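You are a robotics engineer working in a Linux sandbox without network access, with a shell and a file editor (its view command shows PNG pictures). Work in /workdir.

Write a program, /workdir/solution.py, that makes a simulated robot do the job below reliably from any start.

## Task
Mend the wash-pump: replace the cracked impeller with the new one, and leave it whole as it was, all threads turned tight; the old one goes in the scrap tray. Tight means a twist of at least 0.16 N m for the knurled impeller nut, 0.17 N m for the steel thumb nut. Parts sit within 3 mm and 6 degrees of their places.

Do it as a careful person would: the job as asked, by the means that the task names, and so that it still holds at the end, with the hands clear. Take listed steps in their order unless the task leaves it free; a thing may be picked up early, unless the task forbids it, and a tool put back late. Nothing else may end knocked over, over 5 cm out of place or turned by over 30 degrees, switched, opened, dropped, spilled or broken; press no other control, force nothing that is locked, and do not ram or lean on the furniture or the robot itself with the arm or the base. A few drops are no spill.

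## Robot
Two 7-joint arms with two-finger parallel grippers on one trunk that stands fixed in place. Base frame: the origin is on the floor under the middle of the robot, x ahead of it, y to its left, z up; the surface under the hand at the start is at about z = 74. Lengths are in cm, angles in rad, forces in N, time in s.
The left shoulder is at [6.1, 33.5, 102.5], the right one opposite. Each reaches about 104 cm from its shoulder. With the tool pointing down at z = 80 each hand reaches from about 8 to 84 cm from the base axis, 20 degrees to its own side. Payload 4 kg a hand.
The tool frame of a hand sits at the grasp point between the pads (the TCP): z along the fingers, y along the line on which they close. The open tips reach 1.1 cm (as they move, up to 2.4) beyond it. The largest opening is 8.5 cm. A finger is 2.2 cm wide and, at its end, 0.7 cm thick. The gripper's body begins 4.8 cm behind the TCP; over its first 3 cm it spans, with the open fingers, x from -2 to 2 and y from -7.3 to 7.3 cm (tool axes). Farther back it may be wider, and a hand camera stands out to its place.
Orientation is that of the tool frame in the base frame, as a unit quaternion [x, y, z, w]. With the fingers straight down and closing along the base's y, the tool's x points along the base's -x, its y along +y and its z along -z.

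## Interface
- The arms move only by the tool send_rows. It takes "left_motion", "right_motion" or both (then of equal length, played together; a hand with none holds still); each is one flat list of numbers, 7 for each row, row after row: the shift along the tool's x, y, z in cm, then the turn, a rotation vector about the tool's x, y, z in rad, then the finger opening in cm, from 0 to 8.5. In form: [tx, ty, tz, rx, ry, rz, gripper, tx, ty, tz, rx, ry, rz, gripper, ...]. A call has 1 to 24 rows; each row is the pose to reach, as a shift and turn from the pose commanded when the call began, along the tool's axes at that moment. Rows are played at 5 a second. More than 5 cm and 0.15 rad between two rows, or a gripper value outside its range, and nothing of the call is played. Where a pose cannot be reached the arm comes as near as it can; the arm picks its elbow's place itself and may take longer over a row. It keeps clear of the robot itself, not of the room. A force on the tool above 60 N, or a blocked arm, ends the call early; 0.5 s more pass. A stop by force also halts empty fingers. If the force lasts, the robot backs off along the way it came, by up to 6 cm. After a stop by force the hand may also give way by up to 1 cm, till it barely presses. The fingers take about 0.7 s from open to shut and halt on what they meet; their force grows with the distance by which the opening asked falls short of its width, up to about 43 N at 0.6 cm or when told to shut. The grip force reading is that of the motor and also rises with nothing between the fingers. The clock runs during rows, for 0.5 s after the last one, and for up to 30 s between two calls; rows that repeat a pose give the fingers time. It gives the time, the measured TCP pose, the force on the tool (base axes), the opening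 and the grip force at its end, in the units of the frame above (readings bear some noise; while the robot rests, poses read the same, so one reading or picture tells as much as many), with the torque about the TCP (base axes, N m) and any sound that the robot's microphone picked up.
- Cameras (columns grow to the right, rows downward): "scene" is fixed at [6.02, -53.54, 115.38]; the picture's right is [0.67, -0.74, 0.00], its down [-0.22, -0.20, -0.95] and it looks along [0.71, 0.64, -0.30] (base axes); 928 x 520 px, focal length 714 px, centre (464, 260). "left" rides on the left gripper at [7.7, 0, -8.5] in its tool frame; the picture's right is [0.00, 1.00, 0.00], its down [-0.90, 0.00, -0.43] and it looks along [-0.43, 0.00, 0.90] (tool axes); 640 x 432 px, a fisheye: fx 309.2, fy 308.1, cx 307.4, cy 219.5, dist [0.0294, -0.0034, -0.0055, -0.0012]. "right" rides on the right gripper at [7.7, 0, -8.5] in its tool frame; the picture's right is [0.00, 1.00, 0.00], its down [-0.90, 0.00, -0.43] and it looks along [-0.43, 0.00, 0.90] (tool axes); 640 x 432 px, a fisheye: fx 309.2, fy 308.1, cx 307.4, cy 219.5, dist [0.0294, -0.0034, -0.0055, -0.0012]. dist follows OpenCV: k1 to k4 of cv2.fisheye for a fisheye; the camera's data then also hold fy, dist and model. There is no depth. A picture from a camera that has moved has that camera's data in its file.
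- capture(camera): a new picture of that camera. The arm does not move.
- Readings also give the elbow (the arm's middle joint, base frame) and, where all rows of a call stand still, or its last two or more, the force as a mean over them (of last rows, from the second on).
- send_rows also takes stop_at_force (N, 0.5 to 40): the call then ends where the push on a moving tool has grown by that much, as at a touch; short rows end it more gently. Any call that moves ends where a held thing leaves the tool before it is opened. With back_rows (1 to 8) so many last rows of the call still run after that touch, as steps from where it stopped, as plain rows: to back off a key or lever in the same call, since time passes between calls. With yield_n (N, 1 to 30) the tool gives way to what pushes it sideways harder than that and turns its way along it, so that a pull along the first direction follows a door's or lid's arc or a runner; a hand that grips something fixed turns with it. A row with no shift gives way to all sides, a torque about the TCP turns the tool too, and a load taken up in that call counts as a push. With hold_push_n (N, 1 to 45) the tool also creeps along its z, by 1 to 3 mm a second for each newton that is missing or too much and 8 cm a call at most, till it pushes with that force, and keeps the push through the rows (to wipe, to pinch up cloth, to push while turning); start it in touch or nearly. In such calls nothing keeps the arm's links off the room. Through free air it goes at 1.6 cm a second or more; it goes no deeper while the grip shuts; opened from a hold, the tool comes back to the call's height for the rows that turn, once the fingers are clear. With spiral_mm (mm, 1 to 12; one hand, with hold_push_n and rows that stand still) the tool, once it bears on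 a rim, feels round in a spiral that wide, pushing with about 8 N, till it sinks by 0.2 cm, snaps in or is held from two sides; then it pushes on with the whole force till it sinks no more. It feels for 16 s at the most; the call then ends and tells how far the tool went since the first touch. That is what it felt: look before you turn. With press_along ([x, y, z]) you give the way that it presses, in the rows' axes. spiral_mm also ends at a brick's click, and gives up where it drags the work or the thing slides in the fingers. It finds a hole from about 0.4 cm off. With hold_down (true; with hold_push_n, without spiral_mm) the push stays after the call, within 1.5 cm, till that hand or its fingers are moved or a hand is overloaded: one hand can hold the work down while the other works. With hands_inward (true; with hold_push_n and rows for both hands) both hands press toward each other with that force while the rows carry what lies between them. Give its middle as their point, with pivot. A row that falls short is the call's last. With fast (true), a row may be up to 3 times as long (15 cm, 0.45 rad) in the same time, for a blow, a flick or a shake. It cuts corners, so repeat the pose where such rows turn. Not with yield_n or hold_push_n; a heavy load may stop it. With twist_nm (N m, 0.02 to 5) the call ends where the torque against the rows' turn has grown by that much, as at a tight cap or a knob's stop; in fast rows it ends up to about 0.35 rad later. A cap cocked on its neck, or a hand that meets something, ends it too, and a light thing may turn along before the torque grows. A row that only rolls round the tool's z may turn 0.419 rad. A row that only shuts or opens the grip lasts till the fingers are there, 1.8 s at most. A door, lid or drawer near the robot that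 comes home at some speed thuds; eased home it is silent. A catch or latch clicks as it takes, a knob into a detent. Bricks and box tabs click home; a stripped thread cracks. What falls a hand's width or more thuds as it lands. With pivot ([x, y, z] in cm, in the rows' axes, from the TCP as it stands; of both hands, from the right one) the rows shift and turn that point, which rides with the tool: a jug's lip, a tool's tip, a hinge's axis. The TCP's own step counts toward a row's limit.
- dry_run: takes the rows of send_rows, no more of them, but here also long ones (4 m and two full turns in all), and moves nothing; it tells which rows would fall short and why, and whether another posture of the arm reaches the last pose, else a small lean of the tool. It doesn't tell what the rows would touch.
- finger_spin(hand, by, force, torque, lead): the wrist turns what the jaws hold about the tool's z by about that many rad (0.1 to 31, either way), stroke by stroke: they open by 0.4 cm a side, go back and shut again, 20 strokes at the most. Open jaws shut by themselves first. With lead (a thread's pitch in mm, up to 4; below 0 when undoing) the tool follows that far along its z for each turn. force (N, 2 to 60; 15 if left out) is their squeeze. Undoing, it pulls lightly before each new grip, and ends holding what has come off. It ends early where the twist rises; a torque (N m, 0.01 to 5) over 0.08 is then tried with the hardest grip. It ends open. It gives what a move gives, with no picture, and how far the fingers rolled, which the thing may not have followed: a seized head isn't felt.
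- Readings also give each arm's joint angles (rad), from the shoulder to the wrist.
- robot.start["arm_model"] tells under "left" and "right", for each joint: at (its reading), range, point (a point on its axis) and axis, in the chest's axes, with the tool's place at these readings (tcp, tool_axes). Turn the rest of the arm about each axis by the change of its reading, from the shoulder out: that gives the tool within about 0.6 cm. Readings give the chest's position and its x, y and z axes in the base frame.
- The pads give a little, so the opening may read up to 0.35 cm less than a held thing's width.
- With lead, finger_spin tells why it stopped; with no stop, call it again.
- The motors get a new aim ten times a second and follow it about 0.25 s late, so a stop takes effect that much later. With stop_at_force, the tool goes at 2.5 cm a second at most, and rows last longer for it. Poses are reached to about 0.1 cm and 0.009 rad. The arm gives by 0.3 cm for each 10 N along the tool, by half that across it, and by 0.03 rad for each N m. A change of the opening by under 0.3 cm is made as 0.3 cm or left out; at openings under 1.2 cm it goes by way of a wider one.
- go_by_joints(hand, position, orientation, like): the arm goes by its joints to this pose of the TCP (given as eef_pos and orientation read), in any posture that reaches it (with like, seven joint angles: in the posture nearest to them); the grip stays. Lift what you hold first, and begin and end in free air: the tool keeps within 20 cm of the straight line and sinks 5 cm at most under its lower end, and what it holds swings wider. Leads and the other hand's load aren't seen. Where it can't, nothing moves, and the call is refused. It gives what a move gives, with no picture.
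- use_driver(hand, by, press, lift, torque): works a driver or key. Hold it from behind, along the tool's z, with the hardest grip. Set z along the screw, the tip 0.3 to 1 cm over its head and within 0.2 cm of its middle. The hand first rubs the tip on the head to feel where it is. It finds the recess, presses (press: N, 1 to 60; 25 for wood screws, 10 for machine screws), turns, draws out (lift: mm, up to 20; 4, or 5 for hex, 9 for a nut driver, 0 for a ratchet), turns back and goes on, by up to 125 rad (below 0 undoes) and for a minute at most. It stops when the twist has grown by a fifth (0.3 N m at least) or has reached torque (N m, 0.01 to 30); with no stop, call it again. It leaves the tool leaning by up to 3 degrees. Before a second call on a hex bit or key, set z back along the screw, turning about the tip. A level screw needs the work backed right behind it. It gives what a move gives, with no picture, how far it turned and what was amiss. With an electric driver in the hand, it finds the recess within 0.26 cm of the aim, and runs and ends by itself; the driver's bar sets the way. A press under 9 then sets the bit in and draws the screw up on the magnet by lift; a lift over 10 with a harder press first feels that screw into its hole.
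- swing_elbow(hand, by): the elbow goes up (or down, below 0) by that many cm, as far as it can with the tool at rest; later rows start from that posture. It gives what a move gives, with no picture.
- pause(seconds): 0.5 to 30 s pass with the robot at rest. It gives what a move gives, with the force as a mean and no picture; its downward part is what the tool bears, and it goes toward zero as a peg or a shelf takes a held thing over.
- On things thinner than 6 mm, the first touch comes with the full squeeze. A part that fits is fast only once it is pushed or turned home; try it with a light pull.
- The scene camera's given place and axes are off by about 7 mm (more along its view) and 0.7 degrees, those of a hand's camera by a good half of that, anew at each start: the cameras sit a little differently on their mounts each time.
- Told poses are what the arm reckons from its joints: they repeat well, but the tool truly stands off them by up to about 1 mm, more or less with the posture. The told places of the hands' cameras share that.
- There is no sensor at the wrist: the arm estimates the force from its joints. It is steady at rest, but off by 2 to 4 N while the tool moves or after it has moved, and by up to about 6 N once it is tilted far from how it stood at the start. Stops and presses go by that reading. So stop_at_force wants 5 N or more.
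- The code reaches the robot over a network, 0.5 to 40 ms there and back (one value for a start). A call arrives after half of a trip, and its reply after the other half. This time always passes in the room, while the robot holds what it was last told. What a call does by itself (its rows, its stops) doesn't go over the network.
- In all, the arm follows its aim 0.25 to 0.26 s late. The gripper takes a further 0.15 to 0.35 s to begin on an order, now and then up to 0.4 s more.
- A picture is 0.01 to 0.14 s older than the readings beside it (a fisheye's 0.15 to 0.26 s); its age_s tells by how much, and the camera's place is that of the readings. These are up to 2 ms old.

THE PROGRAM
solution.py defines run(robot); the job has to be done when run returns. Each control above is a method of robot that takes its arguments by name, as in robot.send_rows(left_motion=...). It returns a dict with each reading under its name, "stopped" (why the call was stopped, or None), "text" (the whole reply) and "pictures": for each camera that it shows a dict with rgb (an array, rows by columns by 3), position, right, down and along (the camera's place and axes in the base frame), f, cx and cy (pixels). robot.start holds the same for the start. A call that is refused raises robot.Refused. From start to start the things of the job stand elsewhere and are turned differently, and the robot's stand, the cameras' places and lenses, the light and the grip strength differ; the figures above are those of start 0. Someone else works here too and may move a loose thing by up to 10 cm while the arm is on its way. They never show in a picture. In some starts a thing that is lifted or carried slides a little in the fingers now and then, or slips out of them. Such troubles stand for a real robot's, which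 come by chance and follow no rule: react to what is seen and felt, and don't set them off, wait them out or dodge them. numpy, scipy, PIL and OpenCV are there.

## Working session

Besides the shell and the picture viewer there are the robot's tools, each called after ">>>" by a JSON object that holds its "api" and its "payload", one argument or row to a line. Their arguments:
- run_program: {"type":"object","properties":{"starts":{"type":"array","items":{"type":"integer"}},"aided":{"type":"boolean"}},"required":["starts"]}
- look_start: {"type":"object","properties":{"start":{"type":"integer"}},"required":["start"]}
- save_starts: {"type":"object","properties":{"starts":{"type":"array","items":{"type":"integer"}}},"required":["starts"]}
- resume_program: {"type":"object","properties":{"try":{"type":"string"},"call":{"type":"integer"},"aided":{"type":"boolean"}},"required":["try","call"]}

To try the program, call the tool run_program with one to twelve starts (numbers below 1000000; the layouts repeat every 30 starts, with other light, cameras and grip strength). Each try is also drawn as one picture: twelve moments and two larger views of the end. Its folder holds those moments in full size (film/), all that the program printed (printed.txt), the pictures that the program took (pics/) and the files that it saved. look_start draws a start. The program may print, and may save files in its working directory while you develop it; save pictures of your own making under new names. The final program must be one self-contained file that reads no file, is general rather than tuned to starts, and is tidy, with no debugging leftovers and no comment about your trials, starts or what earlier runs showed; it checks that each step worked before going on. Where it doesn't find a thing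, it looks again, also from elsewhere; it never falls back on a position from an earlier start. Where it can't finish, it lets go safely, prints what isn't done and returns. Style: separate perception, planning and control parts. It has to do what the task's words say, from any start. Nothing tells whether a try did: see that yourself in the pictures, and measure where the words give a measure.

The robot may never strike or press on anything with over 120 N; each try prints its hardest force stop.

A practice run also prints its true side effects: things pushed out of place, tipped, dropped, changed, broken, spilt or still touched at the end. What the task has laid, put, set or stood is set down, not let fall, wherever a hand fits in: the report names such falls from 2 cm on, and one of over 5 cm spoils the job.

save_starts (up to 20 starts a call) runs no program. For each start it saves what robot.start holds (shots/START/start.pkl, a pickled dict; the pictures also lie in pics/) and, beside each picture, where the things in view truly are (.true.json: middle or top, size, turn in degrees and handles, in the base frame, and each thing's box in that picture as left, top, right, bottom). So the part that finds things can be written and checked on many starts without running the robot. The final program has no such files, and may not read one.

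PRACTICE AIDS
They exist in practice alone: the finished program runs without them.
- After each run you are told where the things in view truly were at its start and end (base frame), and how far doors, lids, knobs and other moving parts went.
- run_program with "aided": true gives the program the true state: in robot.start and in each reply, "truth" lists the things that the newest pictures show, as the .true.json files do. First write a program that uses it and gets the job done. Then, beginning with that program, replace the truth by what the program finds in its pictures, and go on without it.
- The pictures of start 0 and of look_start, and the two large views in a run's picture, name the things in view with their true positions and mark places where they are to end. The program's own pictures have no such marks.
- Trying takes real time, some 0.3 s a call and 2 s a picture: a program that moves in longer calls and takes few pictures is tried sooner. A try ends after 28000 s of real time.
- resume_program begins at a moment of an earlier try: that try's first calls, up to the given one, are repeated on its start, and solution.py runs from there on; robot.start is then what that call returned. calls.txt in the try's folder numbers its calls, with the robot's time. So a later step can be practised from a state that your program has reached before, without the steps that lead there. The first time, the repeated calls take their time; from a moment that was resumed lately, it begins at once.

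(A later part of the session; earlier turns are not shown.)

>>> {"api": "run_program", "payload": {
  "starts": [1,2,4,5,11,12,14,15,16,24,26,21],
  "aided": true
}}

```text
start 1: the program ran to its end; ended at 1368 s after 790 calls; force stops 0; side effects: none; picture: runs/034_start1/film.png
truly, at the start (base frame, cm): wash pump motor middle [60.1, -15.5, 80.0], turned -83.0 degrees; new impeller middle [60.4, -30.4, 74.9], turned -86.0 degrees; diffuser ring middle [60.1, -15.5, 82.6], turned -83.0 degrees; pump cover middle [60.4, -15.5, 86.2], turned -83.0 degrees; steel thumb nut middle [65.9, -14.8, 84.9], turned -83.0 degrees; steel thumb nut middle [56.7, -10.8, 84.9], turned -83.0 degrees; steel thumb nut middle [57.8, -20.8, 84.9], turned -83.0 degrees; scrap top [80.1, 12.3, 74.4], turned -73.0 degrees
truly, at the end (base frame, cm): wash pump motor middle [60.1, -15.5, 80.0], turned -84.0 degrees; new impeller middle [60.1, -15.6, 82.8], turned 139.0 degrees; thrust collar middle [60.1, -15.4, 84.1], turned 16.0 degrees; diffuser ring middle [65.4, -14.0, 84.3], turned -81.0 degrees; pump cover middle [63.5, 1.7, 76.6], turned -83.0 degrees; knurled impeller nut middle [60.1, -15.5, 85.1], turned -58.0 degrees; steel thumb nut middle [72.9, -16.5, 74.7], turned 146.0 degrees; steel thumb nut middle [54.1, -4.4, 74.7], turned 108.0 degrees; steel thumb nut middle [65.5, -27.2, 74.7], turned -52.0 degrees; cracked impeller middle [78.5, 12.2, 75.3], turned -104.0 degrees; scrap top [80.1, 12.3, 74.4], turned -73.0 degrees
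truly, parts that move: white mailer left lid wing turns from 90 (shut) to 0 (open) degrees: 0 at the start, 0 to 0 on the way, 0 at the end; white mailer tuck flap turns from 90 (shut) to 0 (open) degrees: -0 at the start, -0 to -0 on the way, -0 at the end; white mailer lid turns from 90 (shut) to 0 (open) degrees: -0 at the start, -0 to -0 on the way, -0 at the end; white mailer left back ear turns from 90 (shut) to 0 (open) degrees: 0 at the start, 0 to 0 on the way, 0 at the end; white mailer right lid wing turns from 90 (shut) to 0 (open) degrees: 0 at the start, 0 to 0 on the way, 0 at the end; white mailer back wall turns from 90 (shut) to 0 (open) degrees: -0 at the start, -0 to -0 on the way, -0 at the end
Trying again (diffuser ring: probe drop).
Trying again (thrust collar: probe drop).
Trying again (new impeller: probe drop).
Trying again (new impeller: the fingers met something on their way down).
The knurled impeller nut takes a twist of 0.50 N m.
Trying again (diffuser ring: probe drop).
Stopped: the diffuser ring is not to be found.
Not done: fit the diffuser ring; fit the cover.

start 2: the program ran to its end; ended at 1440 s after 851 calls; force stops 0; side effects: none; picture: runs/034_start2/film.png
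truly, at the start (base frame, cm): wash pump motor middle [69.0, -22.0, 80.0], turned -96.0 degrees; new impeller middle [71.1, -39.2, 74.9], turned -81.0 degrees; diffuser ring middle [69.0, -22.0, 82.6], turned -96.0 degrees; pump cover middle [69.3, -22.0, 86.2], turned -96.0 degrees; steel thumb nut middle [74.8, -22.6, 84.9], turned -96.0 degrees; steel thumb nut middle [66.7, -16.7, 84.9], turned -96.0 degrees; steel thumb nut middle [65.6, -26.7, 84.9], turned -96.0 degrees; scrap top [74.3, 5.1, 74.4], turned -79.0 degrees
truly, at the end (base frame, cm): wash pump motor middle [68.1, -22.7, 80.0], turned -101.0 degrees; new impeller middle [68.1, -22.6, 82.8], turned -82.0 degrees; diffuser ring middle [68.1, -22.7, 82.6], turned 148.0 degrees; pump cover middle [68.3, -22.8, 86.2], turned -101.0 degrees; steel thumb nut middle [76.5, -33.2, 74.7], turned -43.0 degrees; steel thumb nut middle [58.0, -15.2, 74.7], turned -172.0 degrees; steel thumb nut middle [57.1, -31.3, 74.7], turned -89.0 degrees; cracked impeller middle [72.8, 4.5, 75.3], turned 140.0 degrees; scrap top [74.2, 5.0, 74.4], turned -79.0 degrees
truly, parts that move: white mailer left lid wing turns from 90 (shut) to 0 (open) degrees: 0 at the start, 0 to 0 on the way, 0 at the end; white mailer tuck flap turns from 90 (shut) to 0 (open) degrees: -0 at the start, -0 to -0 on the way, -0 at the end; white mailer lid turns from 90 (shut) to 0 (open) degrees: -0 at the start, -0 to -0 on the way, -0 at the end; white mailer back wall turns from 90 (shut) to 0 (open) degrees: -0 at the start, -0 to -0 on the way, -0 at the end; white mailer right lid wing turns from 90 (shut) to 0 (open) degrees: 0 at the start, 0 to 0 on the way, 0 at the end; white mailer left back ear turns from 90 (shut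) to 0 (open) degrees: 0 at the start, 0 to 0 on the way, 0 at the end
Trying again (thrust collar: probe drop).
Trying again (knurled impeller nut: probe drop).
The knurled impeller nut takes a twist of 0.41 N m.
Trying again (diffuser ring: probe drop).
The pump is mended.

start 4: the program ran to its end; ended at 1346 s after 817 calls; force stops 0; side effects: none; picture: runs/034_start4/film.png
truly, at the start (base frame, cm): wash pump motor middle [70.2, -17.2, 80.0], turned -123.0 degrees; new impeller middle [62.8, -41.9, 74.9], turned -107.0 degrees; diffuser ring middle [70.2, -17.2, 82.6], turned -123.0 degrees; pump cover middle [70.4, -17.3, 86.2], turned -123.0 degrees; steel thumb nut middle [75.0, -20.3, 84.9], turned -123.0 degrees; steel thumb nut middle [70.5, -11.4, 84.9], turned -123.0 degrees; steel thumb nut middle [65.0, -19.9, 84.9], turned -123.0 degrees; scrap top [74.5, 7.1, 74.4], turned -87.0 degrees
truly, at the end (base frame, cm): 
truly, parts that move: white mailer left lid wing turns from 90 (shut) to 0 (open) degrees: 0 at the start, 0 to 0 on the way, 0 at the end; white mailer tuck flap turns from 90 (shut) to 0 (open) degrees: -0 at the start, -0 to -0 on the way, -0 at the end; white mailer lid turns from 90 (shut) to 0 (open) degrees: -0 at the start, -0 to -0 on the way, -0 at the end; white mailer right lid wing turns from 90 (shut) to 0 (open) degrees: 0 at the start, 0 to 0 on the way, 0 at the end
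Trying again (diffuser ring: probe drop).
Trying again (knurled impeller nut: probe drop).
Trying again (thrust collar: probe drop).
Trying again (thrust collar: the fingers met something on their way down).
Trying again (thrust collar: the fingers met something on their way down).
Trying again (new impeller: probe drop).
Trying again (new impeller: the fingers met something on their way down).
Trying again (thrust collar: the fingers met something on their way down).
Trying again (thrust collar: the fingers met something on their way down).
Trying again (thrust collar: the fingers met something on their way down).
Trying again (thrust collar: the fingers met something on their way down).
Trying again (thrust collar: the fingers met something on their way down).
Trying again (thrust collar: the fingers met something on their way down).
Stopped: thrust collar: the fingers met something on their way down.
Not done: fit the thrust collar; fit the knurled impeller nut; fit the diffuser ring; fit the cover.

start 5: the program ran to its end; ended at 1740 s after 1054 calls; force stops 0; side effects: none; picture: runs/034_start5/film.png
truly, at the start (base frame, cm): wash pump motor middle [65.7, -28.3, 80.0], turned -109.0 degrees; new impeller middle [68.2, -42.6, 74.9], turned -105.0 degrees; diffuser ring middle [65.7, -28.3, 82.6], turned -109.0 degrees; pump cover middle [65.9, -28.4, 86.2], turned -109.0 degrees; steel thumb nut middle [71.2, -30.2, 84.9], turned -109.0 degrees; steel thumb nut middle [64.6, -22.6, 84.9], turned -109.0 degrees; steel thumb nut middle [61.3, -32.1, 84.9], turned -109.0 degrees; scrap top [66.5, 1.7, 74.4], turned -143.0 degrees; scrap tray middle [66.5, 1.7, 75.4], turned -143.0 degrees
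truly, at the end (base frame, cm): wash pump motor middle [65.7, -28.3, 80.0], turned -109.0 degrees; new impeller middle [65.7, -28.3, 82.8], turned 168.0 degrees; diffuser ring middle [65.6, -28.4, 82.6], turned 103.0 degrees; pump cover middle [66.0, -28.4, 86.2], turned -109.0 degrees; steel thumb nut middle [76.3, -34.8, 74.7], turned -50.0 degrees; steel thumb nut middle [57.6, -18.4, 74.7], turned 81.0 degrees; steel thumb nut middle [62.8, -45.5, 74.7], turned 83.0 degrees; cracked impeller middle [65.1, 1.1, 75.3], turned -83.0 degrees; scrap top [66.5, 1.7, 74.4], turned -143.0 degrees
truly, parts that move: white mailer left lid wing turns from 90 (shut) to 0 (open) degrees: 0 at the start, 0 to 0 on the way, 0 at the end; white mailer tuck flap turns from 90 (shut) to 0 (open) degrees: -0 at the start, -0 to -0 on the way, -0 at the end; white mailer lid turns from 90 (shut) to 0 (open) degrees: -0 at the start, -0 to -0 on the way, -0 at the end; white mailer left back ear turns from 90 (shut) to 0 (open) degrees: 0 at the start, 0 to 0 on the way, 0 at the end
Trying again (thrust collar: probe drop).
Trying again (cracked impeller: it is not in the fingers).
Trying again (cracked impeller: probe drop).
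Trying again (new impeller: probe drop).
Trying again (thrust collar: probe drop).
The knurled impeller nut takes a twist of 0.45 N m.
Trying again (diffuser ring: probe drop).
Trying again (diffuser ring: stopped in row 1 (right hand): the held thing left the tool; the commanded pose is now the measured one).
Trying again (cover: probe drop).
The pump is mended.

start 11: the program ran to its end; ended at 985 s after 553 calls; force stops 0; side effects: none; picture: runs/034_start11/film.png
truly, at the start (base frame, cm): wash pump motor middle [63.5, 1.8, 80.0], turned -84.0 degrees; new impeller middle [61.6, -25.4, 74.9], turned -92.0 degrees; diffuser ring middle [63.5, 1.8, 82.6], turned -84.0 degrees; pump cover middle [63.8, 1.8, 86.2], turned -84.0 degrees; steel thumb nut middle [69.3, 2.4, 84.9], turned -84.0 degrees; steel thumb nut middle [60.1, 6.4, 84.9], turned -84.0 degrees; steel thumb nut middle [61.2, -3.5, 84.9], turned -84.0 degrees; scrap top [78.9, 11.4, 74.4], turned -87.0 degrees; scrap tray middle [78.9, 11.4, 75.4], turned -87.0 degrees
truly, at the end (base frame, cm): wash pump motor middle [60.0, -1.1, 80.0], turned -83.0 degrees; new impeller middle [62.8, -23.4, 76.0], turned 130.0 degrees; thrust collar middle [56.1, -23.2, 74.4], turned -85.0 degrees; diffuser ring middle [60.0, 11.4, 75.0], turned -97.0 degrees; pump cover middle [69.5, -16.5, 76.6], turned -83.0 degrees; knurled impeller nut middle [53.6, -16.8, 74.6], turned -169.0 degrees; steel thumb nut middle [58.4, -18.8, 74.7], turned 156.0 degrees; steel thumb nut middle [53.7, 14.0, 74.7], turned -172.0 degrees; steel thumb nut middle [57.7, -13.7, 74.7], turned -39.0 degrees; cracked impeller middle [77.3, 10.8, 75.3], turned -81.0 degrees; scrap top [78.9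, 11.4, 74.4], turned -87.0 degrees
truly, parts that move: white mailer tuck flap turns from 90 (shut) to 0 (open) degrees: -0 at the start, -0 to -0 on the way, -0 at the end; white mailer left lid wing turns from 90 (shut) to 0 (open) degrees: 0 at the start, 0 to 0 on the way, 0 at the end; white mailer lid turns from 90 (shut) to 0 (open) degrees: -0 at the start, -0 to -0 on the way, -0 at the end; white mailer left back ear turns from 90 (shut) to 0 (open) degrees: 0 at the start, 0 to 0 on the way, 0 at the end
Trying again (new impeller: probe drop).
Stopped: the new impeller is not to be found.
Not done: fit the new impeller; fit the thrust collar; fit the knurled impeller nut; fit the diffuser ring; fit the cover.

start 12: the program ran to its end; ended at 1071 s after 599 calls; force stops 0; side effects: none; picture: runs/034_start12/film.png
truly, at the start (base frame, cm): wash pump motor middle [70.6, -34.5, 80.0], turned -71.0 degrees; new impeller middle [61.5, -41.2, 74.9], turned -86.0 degrees; diffuser ring middle [70.6, -34.5, 82.6], turned -71.0 degrees; pump cover middle [70.8, -34.4, 86.2], turned -71.0 degrees; steel thumb nut middle [76.1, -32.6, 84.9], turned -71.0 degrees; steel thumb nut middle [66.2, -30.7, 84.9], turned -71.0 degrees; steel thumb nut middle [69.5, -40.2, 84.9], turned -71.0 degrees; scrap top [73.0, -4.6, 74.4], turned 12.0 degrees
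truly, at the end (base frame, cm): wash pump motor middle [67.8, -27.6, 80.0], turned -70.0 degrees; new impeller middle [67.9, -27.6, 82.8], turned -98.0 degrees; thrust collar middle [67.8, -27.6, 84.1], turned -63.0 degrees; diffuser ring middle [64.8, -15.5, 75.0], turned -55.0 degrees; pump cover middle [75.5, -42.2, 76.6], turned -70.0 degrees; knurled impeller nut middle [64.6, -24.8, 82.7], turned -98.0 degrees; steel thumb nut middle [74.0, -15.2, 74.7], turned 141.0 degrees; steel thumb nut middle [63.5, -8.7, 74.7], turned -126.0 degrees; steel thumb nut middle [63.2, -47.0, 74.7], turned -166.0 degrees; cracked impeller middle [71.9, -5.1, 75.3], turned -90.0 degrees; scrap top [73.0, -4.6, 74.4], turned 12.0 degrees
truly, parts that move: white mailer left lid wing turns from 90 (shut) to 0 (open) degrees: 0 at the start, 0 to 0 on the way, 0 at the end; white mailer tuck flap turns from 90 (shut) to 0 (open) degrees: -0 at the start, -0 to -0 on the way, -0 at the end; white mailer lid turns from 90 (shut) to 0 (open) degrees: -0 at the start, -0 to -0 on the way, -0 at the end; white mailer left back ear turns from 90 (shut) to 0 (open) degrees: 0 at the start, 0 to 0 on the way, 0 at the end
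Trying again (new impeller: probe drop).
Trying again (knurled impeller nut: probe drop).
Stopped: the knurled impeller nut lies where the hand cannot get at it.
Not done: fit the knurled impeller nut; fit the diffuser ring; fit the cover.

start 14: the program ran to its end; ended at 1534 s after 882 calls; force stops 0; side effects: wp lock on the floor; picture: runs/034_start14/film.png
truly, at the start (base frame, cm): wash pump motor middle [66.6, -6.2, 80.0], turned -86.0 degrees; new impeller middle [72.7, -20.2, 74.9], turned -80.0 degrees; diffuser ring middle [66.6, -6.2, 82.6], turned -86.0 degrees; pump cover middle [66.8, -6.2, 86.2], turned -86.0 degrees; knurled impeller nut middle [66.6, -6.2, 85.1], turned -86.0 degrees; steel thumb nut middle [72.3, -5.9, 84.9], turned -86.0 degrees; steel thumb nut middle [63.3, -1.4, 84.9], turned -86.0 degrees; steel thumb nut middle [64.0, -11.4, 84.9], turned -86.0 degrees; scrap top [68.7, 12.0, 74.4], turned -109.0 degrees; scrap tray middle [68.7, 12.0, 75.4], turned -109.0 degrees
truly, at the end (base frame, cm): wash pump motor middle [63.0, -8.2, 80.0], turned -87.0 degrees; new impeller middle [72.7, -20.2, 74.9], turned -80.0 degrees; thrust collar middle [63.0, -8.2, 84.1], turned -86.0 degrees; diffuser ring middle [60.2, 4.0, 75.0], turned 98.0 degrees; pump cover middle [62.3, -24.8, 76.6], turned -86.0 degrees; steel thumb nut middle [72.8, -26.4, 74.7], turned 152.0 degrees; steel thumb nut middle [57.5, 10.4, 74.7], turned -156.0 degrees; steel thumb nut middle [53.5, -18.1, 74.7], turned -158.0 degrees; cracked impeller middle [63.0, -8.2, 82.8], turned -87.0 degrees; scrap top [68.9, 12.1, 74.4], turned -109.0 degrees
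truly, parts that move: white mailer tuck flap turns from 90 (shut) to 0 (open) degrees: -0 at the start, -0 to -0 on the way, -0 at the end
Trying again (thumb nut 1: probe drop).
Trying again (diffuser ring: probe drop).
Trying again (diffuser ring: it is not in the fingers).
Trying again (knurled impeller nut: probe drop).
Trying again (knurled impeller nut: it is not in the fingers).
Trying again (knurled impeller nut: it is not in the fingers).
Trying again (knurled impeller nut: it is not in the fingers).
Trying again (knurled impeller nut: it is not in the fingers).
Trying again (knurled impeller nut: it is not in the fingers).
Stopped: knurled impeller nut: it is not in the fingers.
Not done: take off the knurled impeller nut; take off the thrust collar; put the cracked impeller in the scrap tray; fit the new impeller; fit the thrust collar; fit the knurled impeller nut; fit the diffuser ring; fit the cover.

start 15: the program ran to its end; ended at 1588 s after 947 calls; force stops 0; side effects: none; picture: runs/034_start15/film.png
truly, at the start (base frame, cm): wash pump motor middle [67.6, -14.7, 80.0], turned -124.0 degrees; new impeller middle [60.1, -41.0, 74.9], turned -112.0 degrees; diffuser ring middle [67.6, -14.7, 82.6], turned -124.0 degrees; pump cover middle [67.8, -14.9, 86.2], turned -124.0 degrees; steel thumb nut middle [72.4, -18.0, 84.9], turned -124.0 degrees; steel thumb nut middle [68.0, -8.9, 84.9], turned -124.0 degrees; steel thumb nut middle [62.4, -17.3, 84.9], turned -124.0 degrees; scrap top [69.5, 4.3, 74.4], turned -83.0 degrees; scrap tray middle [69.5, 4.3, 75.4], turned -83.0 degrees
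truly, at the end (base frame, cm): wash pump motor middle [65.4, -14.3, 80.0], turned -124.0 degrees; new impeller middle [65.5, -14.3, 82.8], turned -113.0 degrees; diffuser ring middle [65.4, -14.3, 82.6], turned 31.0 degrees; pump cover middle [65.7, -14.4, 86.2], turned -124.0 degrees; steel thumb nut middle [62.8, -32.1, 74.7], turned 136.0 degrees; steel thumb nut middle [60.8, -2.4, 74.7], turned 129.0 degrees; steel thumb nut middle [54.7, -20.8, 74.7], turned -135.0 degrees; cracked impeller middle [68.2, 3.7, 75.3], turned -126.0 degrees; scrap top [69.5, 4.3, 74.4], turned -83.0 degrees
truly, parts that move: white mailer left lid wing turns from 90 (shut) to 0 (open) degrees: 0 at the start, 0 to 0 on the way, 0 at the end; white mailer tuck flap turns from 90 (shut) to 0 (open) degrees: -0 at the start, -0 to -0 on the way, -0 at the end
Trying again (diffuser ring: probe drop).
Trying again (cracked impeller: probe drop).
Trying again (thrust collar: it is not in the fingers).
The knurled impeller nut takes a twist of 0.39 N m.
Trying again (diffuser ring: stopped in row 6 (right hand): the held thing left the tool; the commanded pose is now the measured one).
The pump is mended.

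start 16: the program ran to its end; ended at 1202 s after 680 calls; force stops 0; side effects: none; picture: runs/034_start16/film.png
truly, at the start (base frame, cm): wash pump motor middle [74.4, -24.0, 80.0], turned -26.0 degrees; new impeller middle [82.2, -36.2, 74.9], turned -80.0 degrees; diffuser ring middle [74.4, -24.0, 82.6], turned -26.0 degrees; pump cover middle [74.5, -23.8, 86.2], turned -26.0 degrees; knurled impeller nut middle [74.4, -24.0, 85.1], turned -26.0 degrees; steel thumb nut middle [77.0, -18.8, 84.9], turned -26.0 degrees; steel thumb nut middle [68.6, -24.4, 84.9], turned -26.0 degrees; steel thumb nut middle [77.6, -28.9, 84.9], turned -26.0 degrees; scrap top [65.2, -3.4, 74.4], turned -72.0 degrees; scrap tray middle [65.2, -3.4, 75.4], turned -72.0 degrees
truly, at the end (base frame, cm): wash pump motor middle [68.5, -24.0, 80.0], turned -26.0 degrees; new impeller middle [68.6, -26.9, 83.1], turned -58.0 degrees; thrust collar middle [67.6, -28.6, 82.0], turned -39.0 degrees; diffuser ring middle [72.0, -12.0, 75.0], turned 19.0 degrees; pump cover middle [62.2, -44.3, 76.6], turned -25.0 degrees; knurled impeller nut middle [75.2, -36.0, 74.6], turned 60.0 degrees; steel thumb nut middle [70.0, -36.4, 74.7], turned 55.0 degrees; steel thumb nut middle [60.4, -13.9, 74.7], turned -149.0 degrees; steel thumb nut middle [60.0, -33.7, 74.7], turned -7.0 degrees; cracked impeller middle [63.7, -3.8, 75.3], turned 100.0 degrees; scrap top [65.2, -3.4, 74.4], turned -72.0 degrees
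truly, parts that move: white mailer left lid wing turns from 90 (shut) to 0 (open) degrees: 0 at the start, 0 to 0 on the way, 0 at the end; white mailer tuck flap turns from 90 (shut) to 0 (open) degrees: -0 at the start, -0 to -0 on the way, -0 at the end
Trying again (thumb nut 2: probe drop).
Trying again (thumb nut 2: the fingers met something on their way down).
Trying again (thumb nut 2: the fingers met something on their way down).
Trying again (thumb nut 3: the fingers met something on their way down).
Trying again (thumb nut 3: the fingers met something on their way down).
Trying again (thrust collar: probe drop).
Trying again (thrust collar: the fingers met something on their way down).
Trying again (thrust collar: the fingers met something on their way down).
Trying again (new impeller: probe drop).
Stopped: the new impeller is not to be found.
Not done: fit the new impeller; fit the thrust collar; fit the knurled impeller nut; fit the diffuser ring; fit the cover.

start 24: the program ran to its end; ended at 1266 s after 732 calls; force stops 0; side effects: none; picture: runs/034_start24/film.png
truly, at the start (base frame, cm): wash pump motor middle [61.9, -4.5, 80.0], turned -108.0 degrees; new impeller middle [66.2, -21.1, 74.9], turned -101.0 degrees; diffuser ring middle [61.9, -4.5, 82.6], turned -108.0 degrees; pump cover middle [62.2, -4.6, 86.2], turned -108.0 degrees; knurled impeller nut middle [61.9, -4.5, 85.1], turned -108.0 degrees; steel thumb nut middle [67.4, -6.3, 84.9], turned -108.0 degrees; steel thumb nut middle [60.7, 1.2, 84.9], turned -108.0 degrees; steel thumb nut middle [57.6, -8.4, 84.9], turned -108.0 degrees; scrap top [72.9, 16.2, 74.4], turned -57.0 degrees; scrap tray middle [72.9, 16.2, 75.4], turned -57.0 degrees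; wash pump leaflet middle [84.7, -23.7, 87.3], turned -93.0 degrees
truly, at the end (base frame, cm): wash pump motor middle [61.9, -4.5, 80.0], turned -108.0 degrees; new impeller middle [59.8, -32.1, 75.9], turned -130.0 degrees; thrust collar middle [54.9, -14.7, 74.4], turned -93.0 degrees; diffuser ring middle [63.7, -33.3, 75.0], turned -103.0 degrees; pump cover middle [58.5, 13.6, 76.6], turned -111.0 degrees; knurled impeller nut middle [59.5, -16.9, 74.6], turned -72.0 degrees; steel thumb nut middle [62.8, -26.0, 74.7], turned 32.0 degrees; steel thumb nut middle [67.6, -27.6, 74.7], turned 139.0 degrees; steel thumb nut middle [57.9, -23.5, 74.7], turned 148.0 degrees; cracked impeller middle [71.7, 15.7, 75.3], turned 15.0 degrees; scrap top [72.9, 16.2, 74.4], turned -57.0 degrees
truly, parts that move: white mailer left lid wing turns from 90 (shut) to 0 (open) degrees: 0 at the start, 0 to 0 on the way, 0 at the end; white mailer tuck flap turns from 90 (shut) to 0 (open) degrees: -0 at the start, -0 to -0 on the way, -0 at the end; white mailer lid turns from 90 (shut) to 0 (open) degrees: -0 at the start, -0 to -0 on the way, -0 at the end; white mailer right lid wing turns from 90 (shut) to 0 (open) degrees: 0 at the start, 0 to 0 on the way, 0 at the end; white mailer left back ear turns from 90 (shut) to 0 (open) degrees: 0 at the start, 0 to 0 on the way, 0 at the end
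Trying again (cover: probe drop).
Trying again (knurled impeller nut: probe drop).
Trying again (thrust collar: probe drop).
Trying again (new impeller: probe drop).
Stopped: the new impeller is not to be found.
Not done: fit the new impeller; fit the thrust collar; fit the knurled impeller nut; fit the diffuser ring; fit the cover.

start 26: the program ran to its end; ended at 1067 s after 598 calls; force stops 0; side effects: none; picture: runs/034_start26/film.png
truly, at the start (base frame, cm): wash pump motor middle [71.7, -21.1, 80.0], turned -75.0 degrees; new impeller middle [78.1, -33.4, 74.9], turned -91.0 degrees; diffuser ring middle [71.7, -21.1, 82.6], turned -75.0 degrees; pump cover middle [71.9, -21.1, 86.2], turned -75.0 degrees; steel thumb nut middle [77.3, -19.6, 84.9], turned -74.0 degrees; steel thumb nut middle [67.5, -17.1, 84.9], turned -74.0 degrees; steel thumb nut middle [70.2, -26.8, 84.9], turned -74.0 degrees; scrap top [70.4, 8.3, 74.4], turned 117.0 degrees; scrap tray middle [70.4, 8.3, 75.4], turned 117.0 degrees
truly, at the end (base frame, cm): wash pump motor middle [68.0, -22.6, 80.0], turned -74.0 degrees; new impeller middle [68.0, -22.6, 82.8], turned -90.0 degrees; thrust collar middle [68.0, -22.6, 84.1], turned -21.0 degrees; diffuser ring middle [68.8, -35.4, 75.0], turned -43.0 degrees; pump cover middle [64.6, -6.3, 76.6], turned -71.0 degrees; knurled impeller nut middle [67.6, -31.4, 75.2], turned -54.0 degrees; steel thumb nut middle [74.8, -38.4, 74.7], turned 131.0 degrees; steel thumb nut middle [63.9, -40.0, 74.7], turned 179.0 degrees; steel thumb nut middle [61.9, -35.3, 74.7], turned -26.0 degrees; cracked impeller middle [69.1, 7.5, 75.3], turned 52.0 degrees; scrap top [70.4, 8.3, 74.4], turned 117.0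 degrees
truly, parts that move: white mailer left lid wing turns from 90 (shut) to 0 (open) degrees: 0 at the start, 0 to 0 on the way, 0 at the end; white mailer tuck flap turns from 90 (shut) to 0 (open) degrees: -0 at the start, -0 to -0 on the way, -0 at the end; white mailer lid turns from 90 (shut) to 0 (open) degrees: -0 at the start, -0 to -0 on the way, -0 at the end
Trying again (cover: probe drop).
Trying again (knurled impeller nut: probe drop).
Trying again (thrust collar: probe drop).
Stopped: the knurled impeller nut lies where the hand cannot get at it.
Not done: fit the knurled impeller nut; fit the diffuser ring; fit the cover.

start 21: the program ran to its end; ended at 1948 s after 1259 calls; force stops 0; side effects: none; picture: runs/034_start21/film.png
truly, at the start (base frame, cm): wash pump motor middle [64.0, -3.5, 80.0], turned -48.0 degrees; new impeller middle [67.4, -26.7, 74.9], turned -97.0 degrees; diffuser ring middle [64.0, -3.5, 82.6], turned -48.0 degrees; pump cover middle [64.1, -3.3, 86.2], turned -48.0 degrees; steel thumb nut middle [68.2, 0.4, 84.9], turned -48.0 degrees; steel thumb nut middle [58.4, -1.7, 84.9], turned -48.0 degrees; steel thumb nut middle [65.2, -9.1, 84.9], turned -48.0 degrees; scrap top [62.4, 27.5, 74.4], turned -53.0 degrees; scrap tray middle [62.4, 27.5, 75.4], turned -53.0 degrees
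truly, at the end (base frame, cm): wash pump motor middle [61.4, -4.6, 80.0], turned -46.0 degrees; new impeller middle [61.3, -4.7, 82.8], turned -124.0 degrees; thrust collar middle [61.4, -4.5, 84.1], turned 132.0 degrees; diffuser ring middle [59.1, -18.8, 75.0], turned -46.0 degrees; pump cover middle [73.4, -15.9, 76.6], turned -46.0 degrees; knurled impeller nut middle [61.3, -4.6, 85.1], turned 54.0 degrees; steel thumb nut middle [62.0, 9.2, 74.7], turned 164.0 degrees; steel thumb nut middle [56.8, 7.2, 74.7], turned -163.0 degrees; steel thumb nut middle [61.2, -25.6, 74.7], turned -132.0 degrees; cracked impeller middle [61.3, 26.3, 75.3], turned 102.0 degrees; scrap top [62.4, 27.5, 74.4], turned -53.0 degrees; scrap tray middle [62.4, 27.5, 75.4], turned -53.0 degrees
truly, parts that move: white mailer tuck flap turns from 90 (shut) to 0 (open) degrees: -0 at the start, -0 to -0 on the way, -0 at the end; white mailer left lid wing turns from 90 (shut) to 0 (open) degrees: 0 at the start, 0 to 0 on the way, 0 at the end; white mailer lid turns from 90 (shut) to 0 (open) degrees: -0 at the start, -0 to -0 on the way, -0 at the end; white mailer right lid wing turns from 90 (shut) to 0 (open) degrees: 0 at the start, 0 to 0 on the way, 0 at the end
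Trying again (knurled impeller nut: probe drop).
Trying again (thrust collar: probe drop).
Trying again (new impeller: probe drop).
Trying again (thrust collar: probe drop).
Trying again (thrust collar: the fingers met something on their way down).
Trying again (thrust collar: the fingers met something on their way down).
Trying again (knurled impeller nut: probe drop).
Trying again (knurled impeller nut: stopped in row 1 (right hand): the held thing left the tool; the commanded pose is now the measured one).
The knurled impeller nut takes a twist of 0.01 N m.
The knurled impeller nut takes a twist of 0.03 N m.
The knurled impeller nut takes a twist of -0.01 N m.
The knurled impeller nut takes a twist of 0.02 N m.
The knurled impeller nut takes a twist of 0.03 N m.
The knurled impeller nut takes a twist of 0.07 N m.
The knurled impeller nut takes a twist of -0.03 N m.
The knurled impeller nut takes a twist of 0.01 N m.
Stopped: the knurled impeller nut does not get tight.
Not done: fit the knurled impeller nut; fit the diffuser ring; fit the cover.
```

```bash
cd /workdir; ls runs | tail -30; wc -l src/*.py; python3 dev/slips.py runs/034_* 2>&1 | cut -c1-200 | head -120
```

```text
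027_start59
028_start31
029_start38
030_start8
031_start1
031_start10
031_start11
031_start12
031_start14
031_start15
031_start16
031_start2
031_start24
031_start26
031_start4
031_start5
032_start1
033_start0
034_start1
034_start11
034_start12
034_start14
034_start15
034_start16
034_start2
034_start21
034_start24
034_start26
034_start4
034_start5
   17 src/p0_head.py
   87 src/p1_geom.py
  247 src/p2_shapes.py
  187 src/p3_vision.py
  198 src/p4_find.py
  413 src/p5_plan.py
  307 src/p6_control.py
  236 src/p7_scout.py
  342 src/p8_job.py
 2034 total
034_start1 last step 13 
  247 s6 diffuser ring=> r10.9 z1.0 t0: L0 
  363 s8 thrust collar=> r5.2 z8.0 t0: L0 
  456 s10 new impeller=> r9.5 z0.9 t177: L1 L1 tip L0 tip 
  744 s13 diffuser ring=> r5.5 z10.3 t45:
    (new impeller: the fingers met something on their way down). Stopped: the diffuser ring is not to be found.
034_start11 last step 10 
  420 s10 new impeller=> r18.2 z1.2 t158: L1 shy L1 tip shy
    Stopped: the new impeller is not to be found.
034_start12 last step 12 
  416 s10 new impeller=> r6.8 z8.5 t0: L0 L0 
  542 s12 knurled impeller nut=> r4.3 z8.7 t90: L1
    Stopped: the knurled impeller nut lies where the hand cannot get at it.
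034_start14 last step 7 
  123 s2 thumb nut 1=> r13.4 z0.7 t0: L0 
  342 s6 diffuser ring=> r15.3 z1.7 t166: L1 shy L1 
  497 s7 knurled impeller nut=> r38.5 z-72.8 t90: seat seat seat seat seat seat
    (diffuser ring: it is not in the fingers). (knurled impeller nut: it is not in the fingers). Stopped: knurled impeller nut: it is not in the fingers.
034_start15 last step 14 
  296 s6 diffuser ring=> r18.1 z1.0 t180: L1 shy 
  432 s9 cracked impeller=> ?: L0 L0 shy L2 tip L1 tip shy L2 tip L1 tip shy L2 tip L0
    (thrust collar: it is not in the fingers). (diffuser ring: stopped in row 6 (right hand): the held thing left the tool; the commanded pose is n The pump is mended.
034_start16 last step 10 
  182 s3 thumb nut 2=> r8.9 z0.7 t0: L0 shy shy shy shy shy 
  515 s8 thrust collar=> r4.7 z8.0 t0: L0 
  634 s10 new impeller=> r2.9 z9.1 t18:
    (thumb nut 2: the fingers met something on their way down). (thumb nut 3: the fingers met something on their way down). (thrust collar: the fingers met something on their way down). Stopped: the n
034_start2 last step 14 
  365 s8 thrust collar=> r4.8 z8.0 t0: L0 
  502 s12 knurled impeller nut=> r16.7 z0.6 t0: L0 
  699 s13 diffuser ring=> r15.5 z1.0 t180: L1 shy L2 tip L0 tip
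    The pump is mended.
034_start21 last step 12 
  342 s7 knurled impeller nut=> r5.5 z8.3 t180: L0 
  428 s8 thrust collar=> r6.3 z8.0 t0: L0 
  524 s10 new impeller=> r6.4 z8.5 t0: L0 
  613 s11 thrust collar=> r4.6 z8.0 t180: L0 
  750 s12 knurled impeller nut=> r5.6 z8.3 t180: L0 seat
    (thrust collar: the fingers met something on their way down). (knurled impeller nut: stopped in row 1 (right hand): the held thing left the tool; the commanded po Stopped: the knurled impeller nut
034_start24 last step 10 
  225 s5 cover=> r14.6 z2.6 t0: L0 
  353 s7 knurled impeller nut=> r10.2 z0.6 t0: L0 
  421 s8 thrust collar=> r4.5 z8.0 t0: L0 shy 
  520 s10 new impeller=> r13.0 z0.9 t180: L1 shy L1 tip shy L1 tip shy L1 tip shy L1 tip
    Stopped: the new impeller is not to be found.
034_start26 last step 12 
  286 s5 cover=> r14.5 z2.6 t0: L0 
  405 s7 knurled impeller nut=> r8.7 z1.2 t144: L1 
  471 s8 thrust collar=> r8.9 z0.4 t0: L0 shy
    Stopped: the knurled impeller nut lies where the hand cannot get at it.
034_start4 last step 11 
  275 s6 diffuser ring=> r16.9 z1.0 t180: L1 shy 
  388 s7 knurled impeller nut=> ?: L0 
  464 s8 thrust collar=> ?: L0 shy shy 
  577 s10 new impeller=> ?: L1 shy L0 tip shy shy shy shy shy shy
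    (thrust collar: the fingers met something on their way down). (new impeller: the fingers met something on their way down). Stopped: thrust collar: the fingers met something on their way down.
034_start5 last step 14 
  330 s8 thrust collar=> r4.5 z8.0 t0: L0 shy seat 
  435 s9 cracked impeller=> r4.5 z8.8 t7: L0 
  524 s10 new impeller=> ?: L1 L0 L0 tip 
  644 s11 thrust collar=> r4.8 z8.0 t0: L0 shy 
  865 s13 diffuser ring=> ?: L1 shy L2 tip L0 
  1008 s14 cover=> r16.7 z2.6 t0: L0
    (cracked impeller: it is not in the fingers). (diffuser ring: stopped in row 1 (right hand): the held thing left the tool; the commanded pose is n The pump is mended.
```

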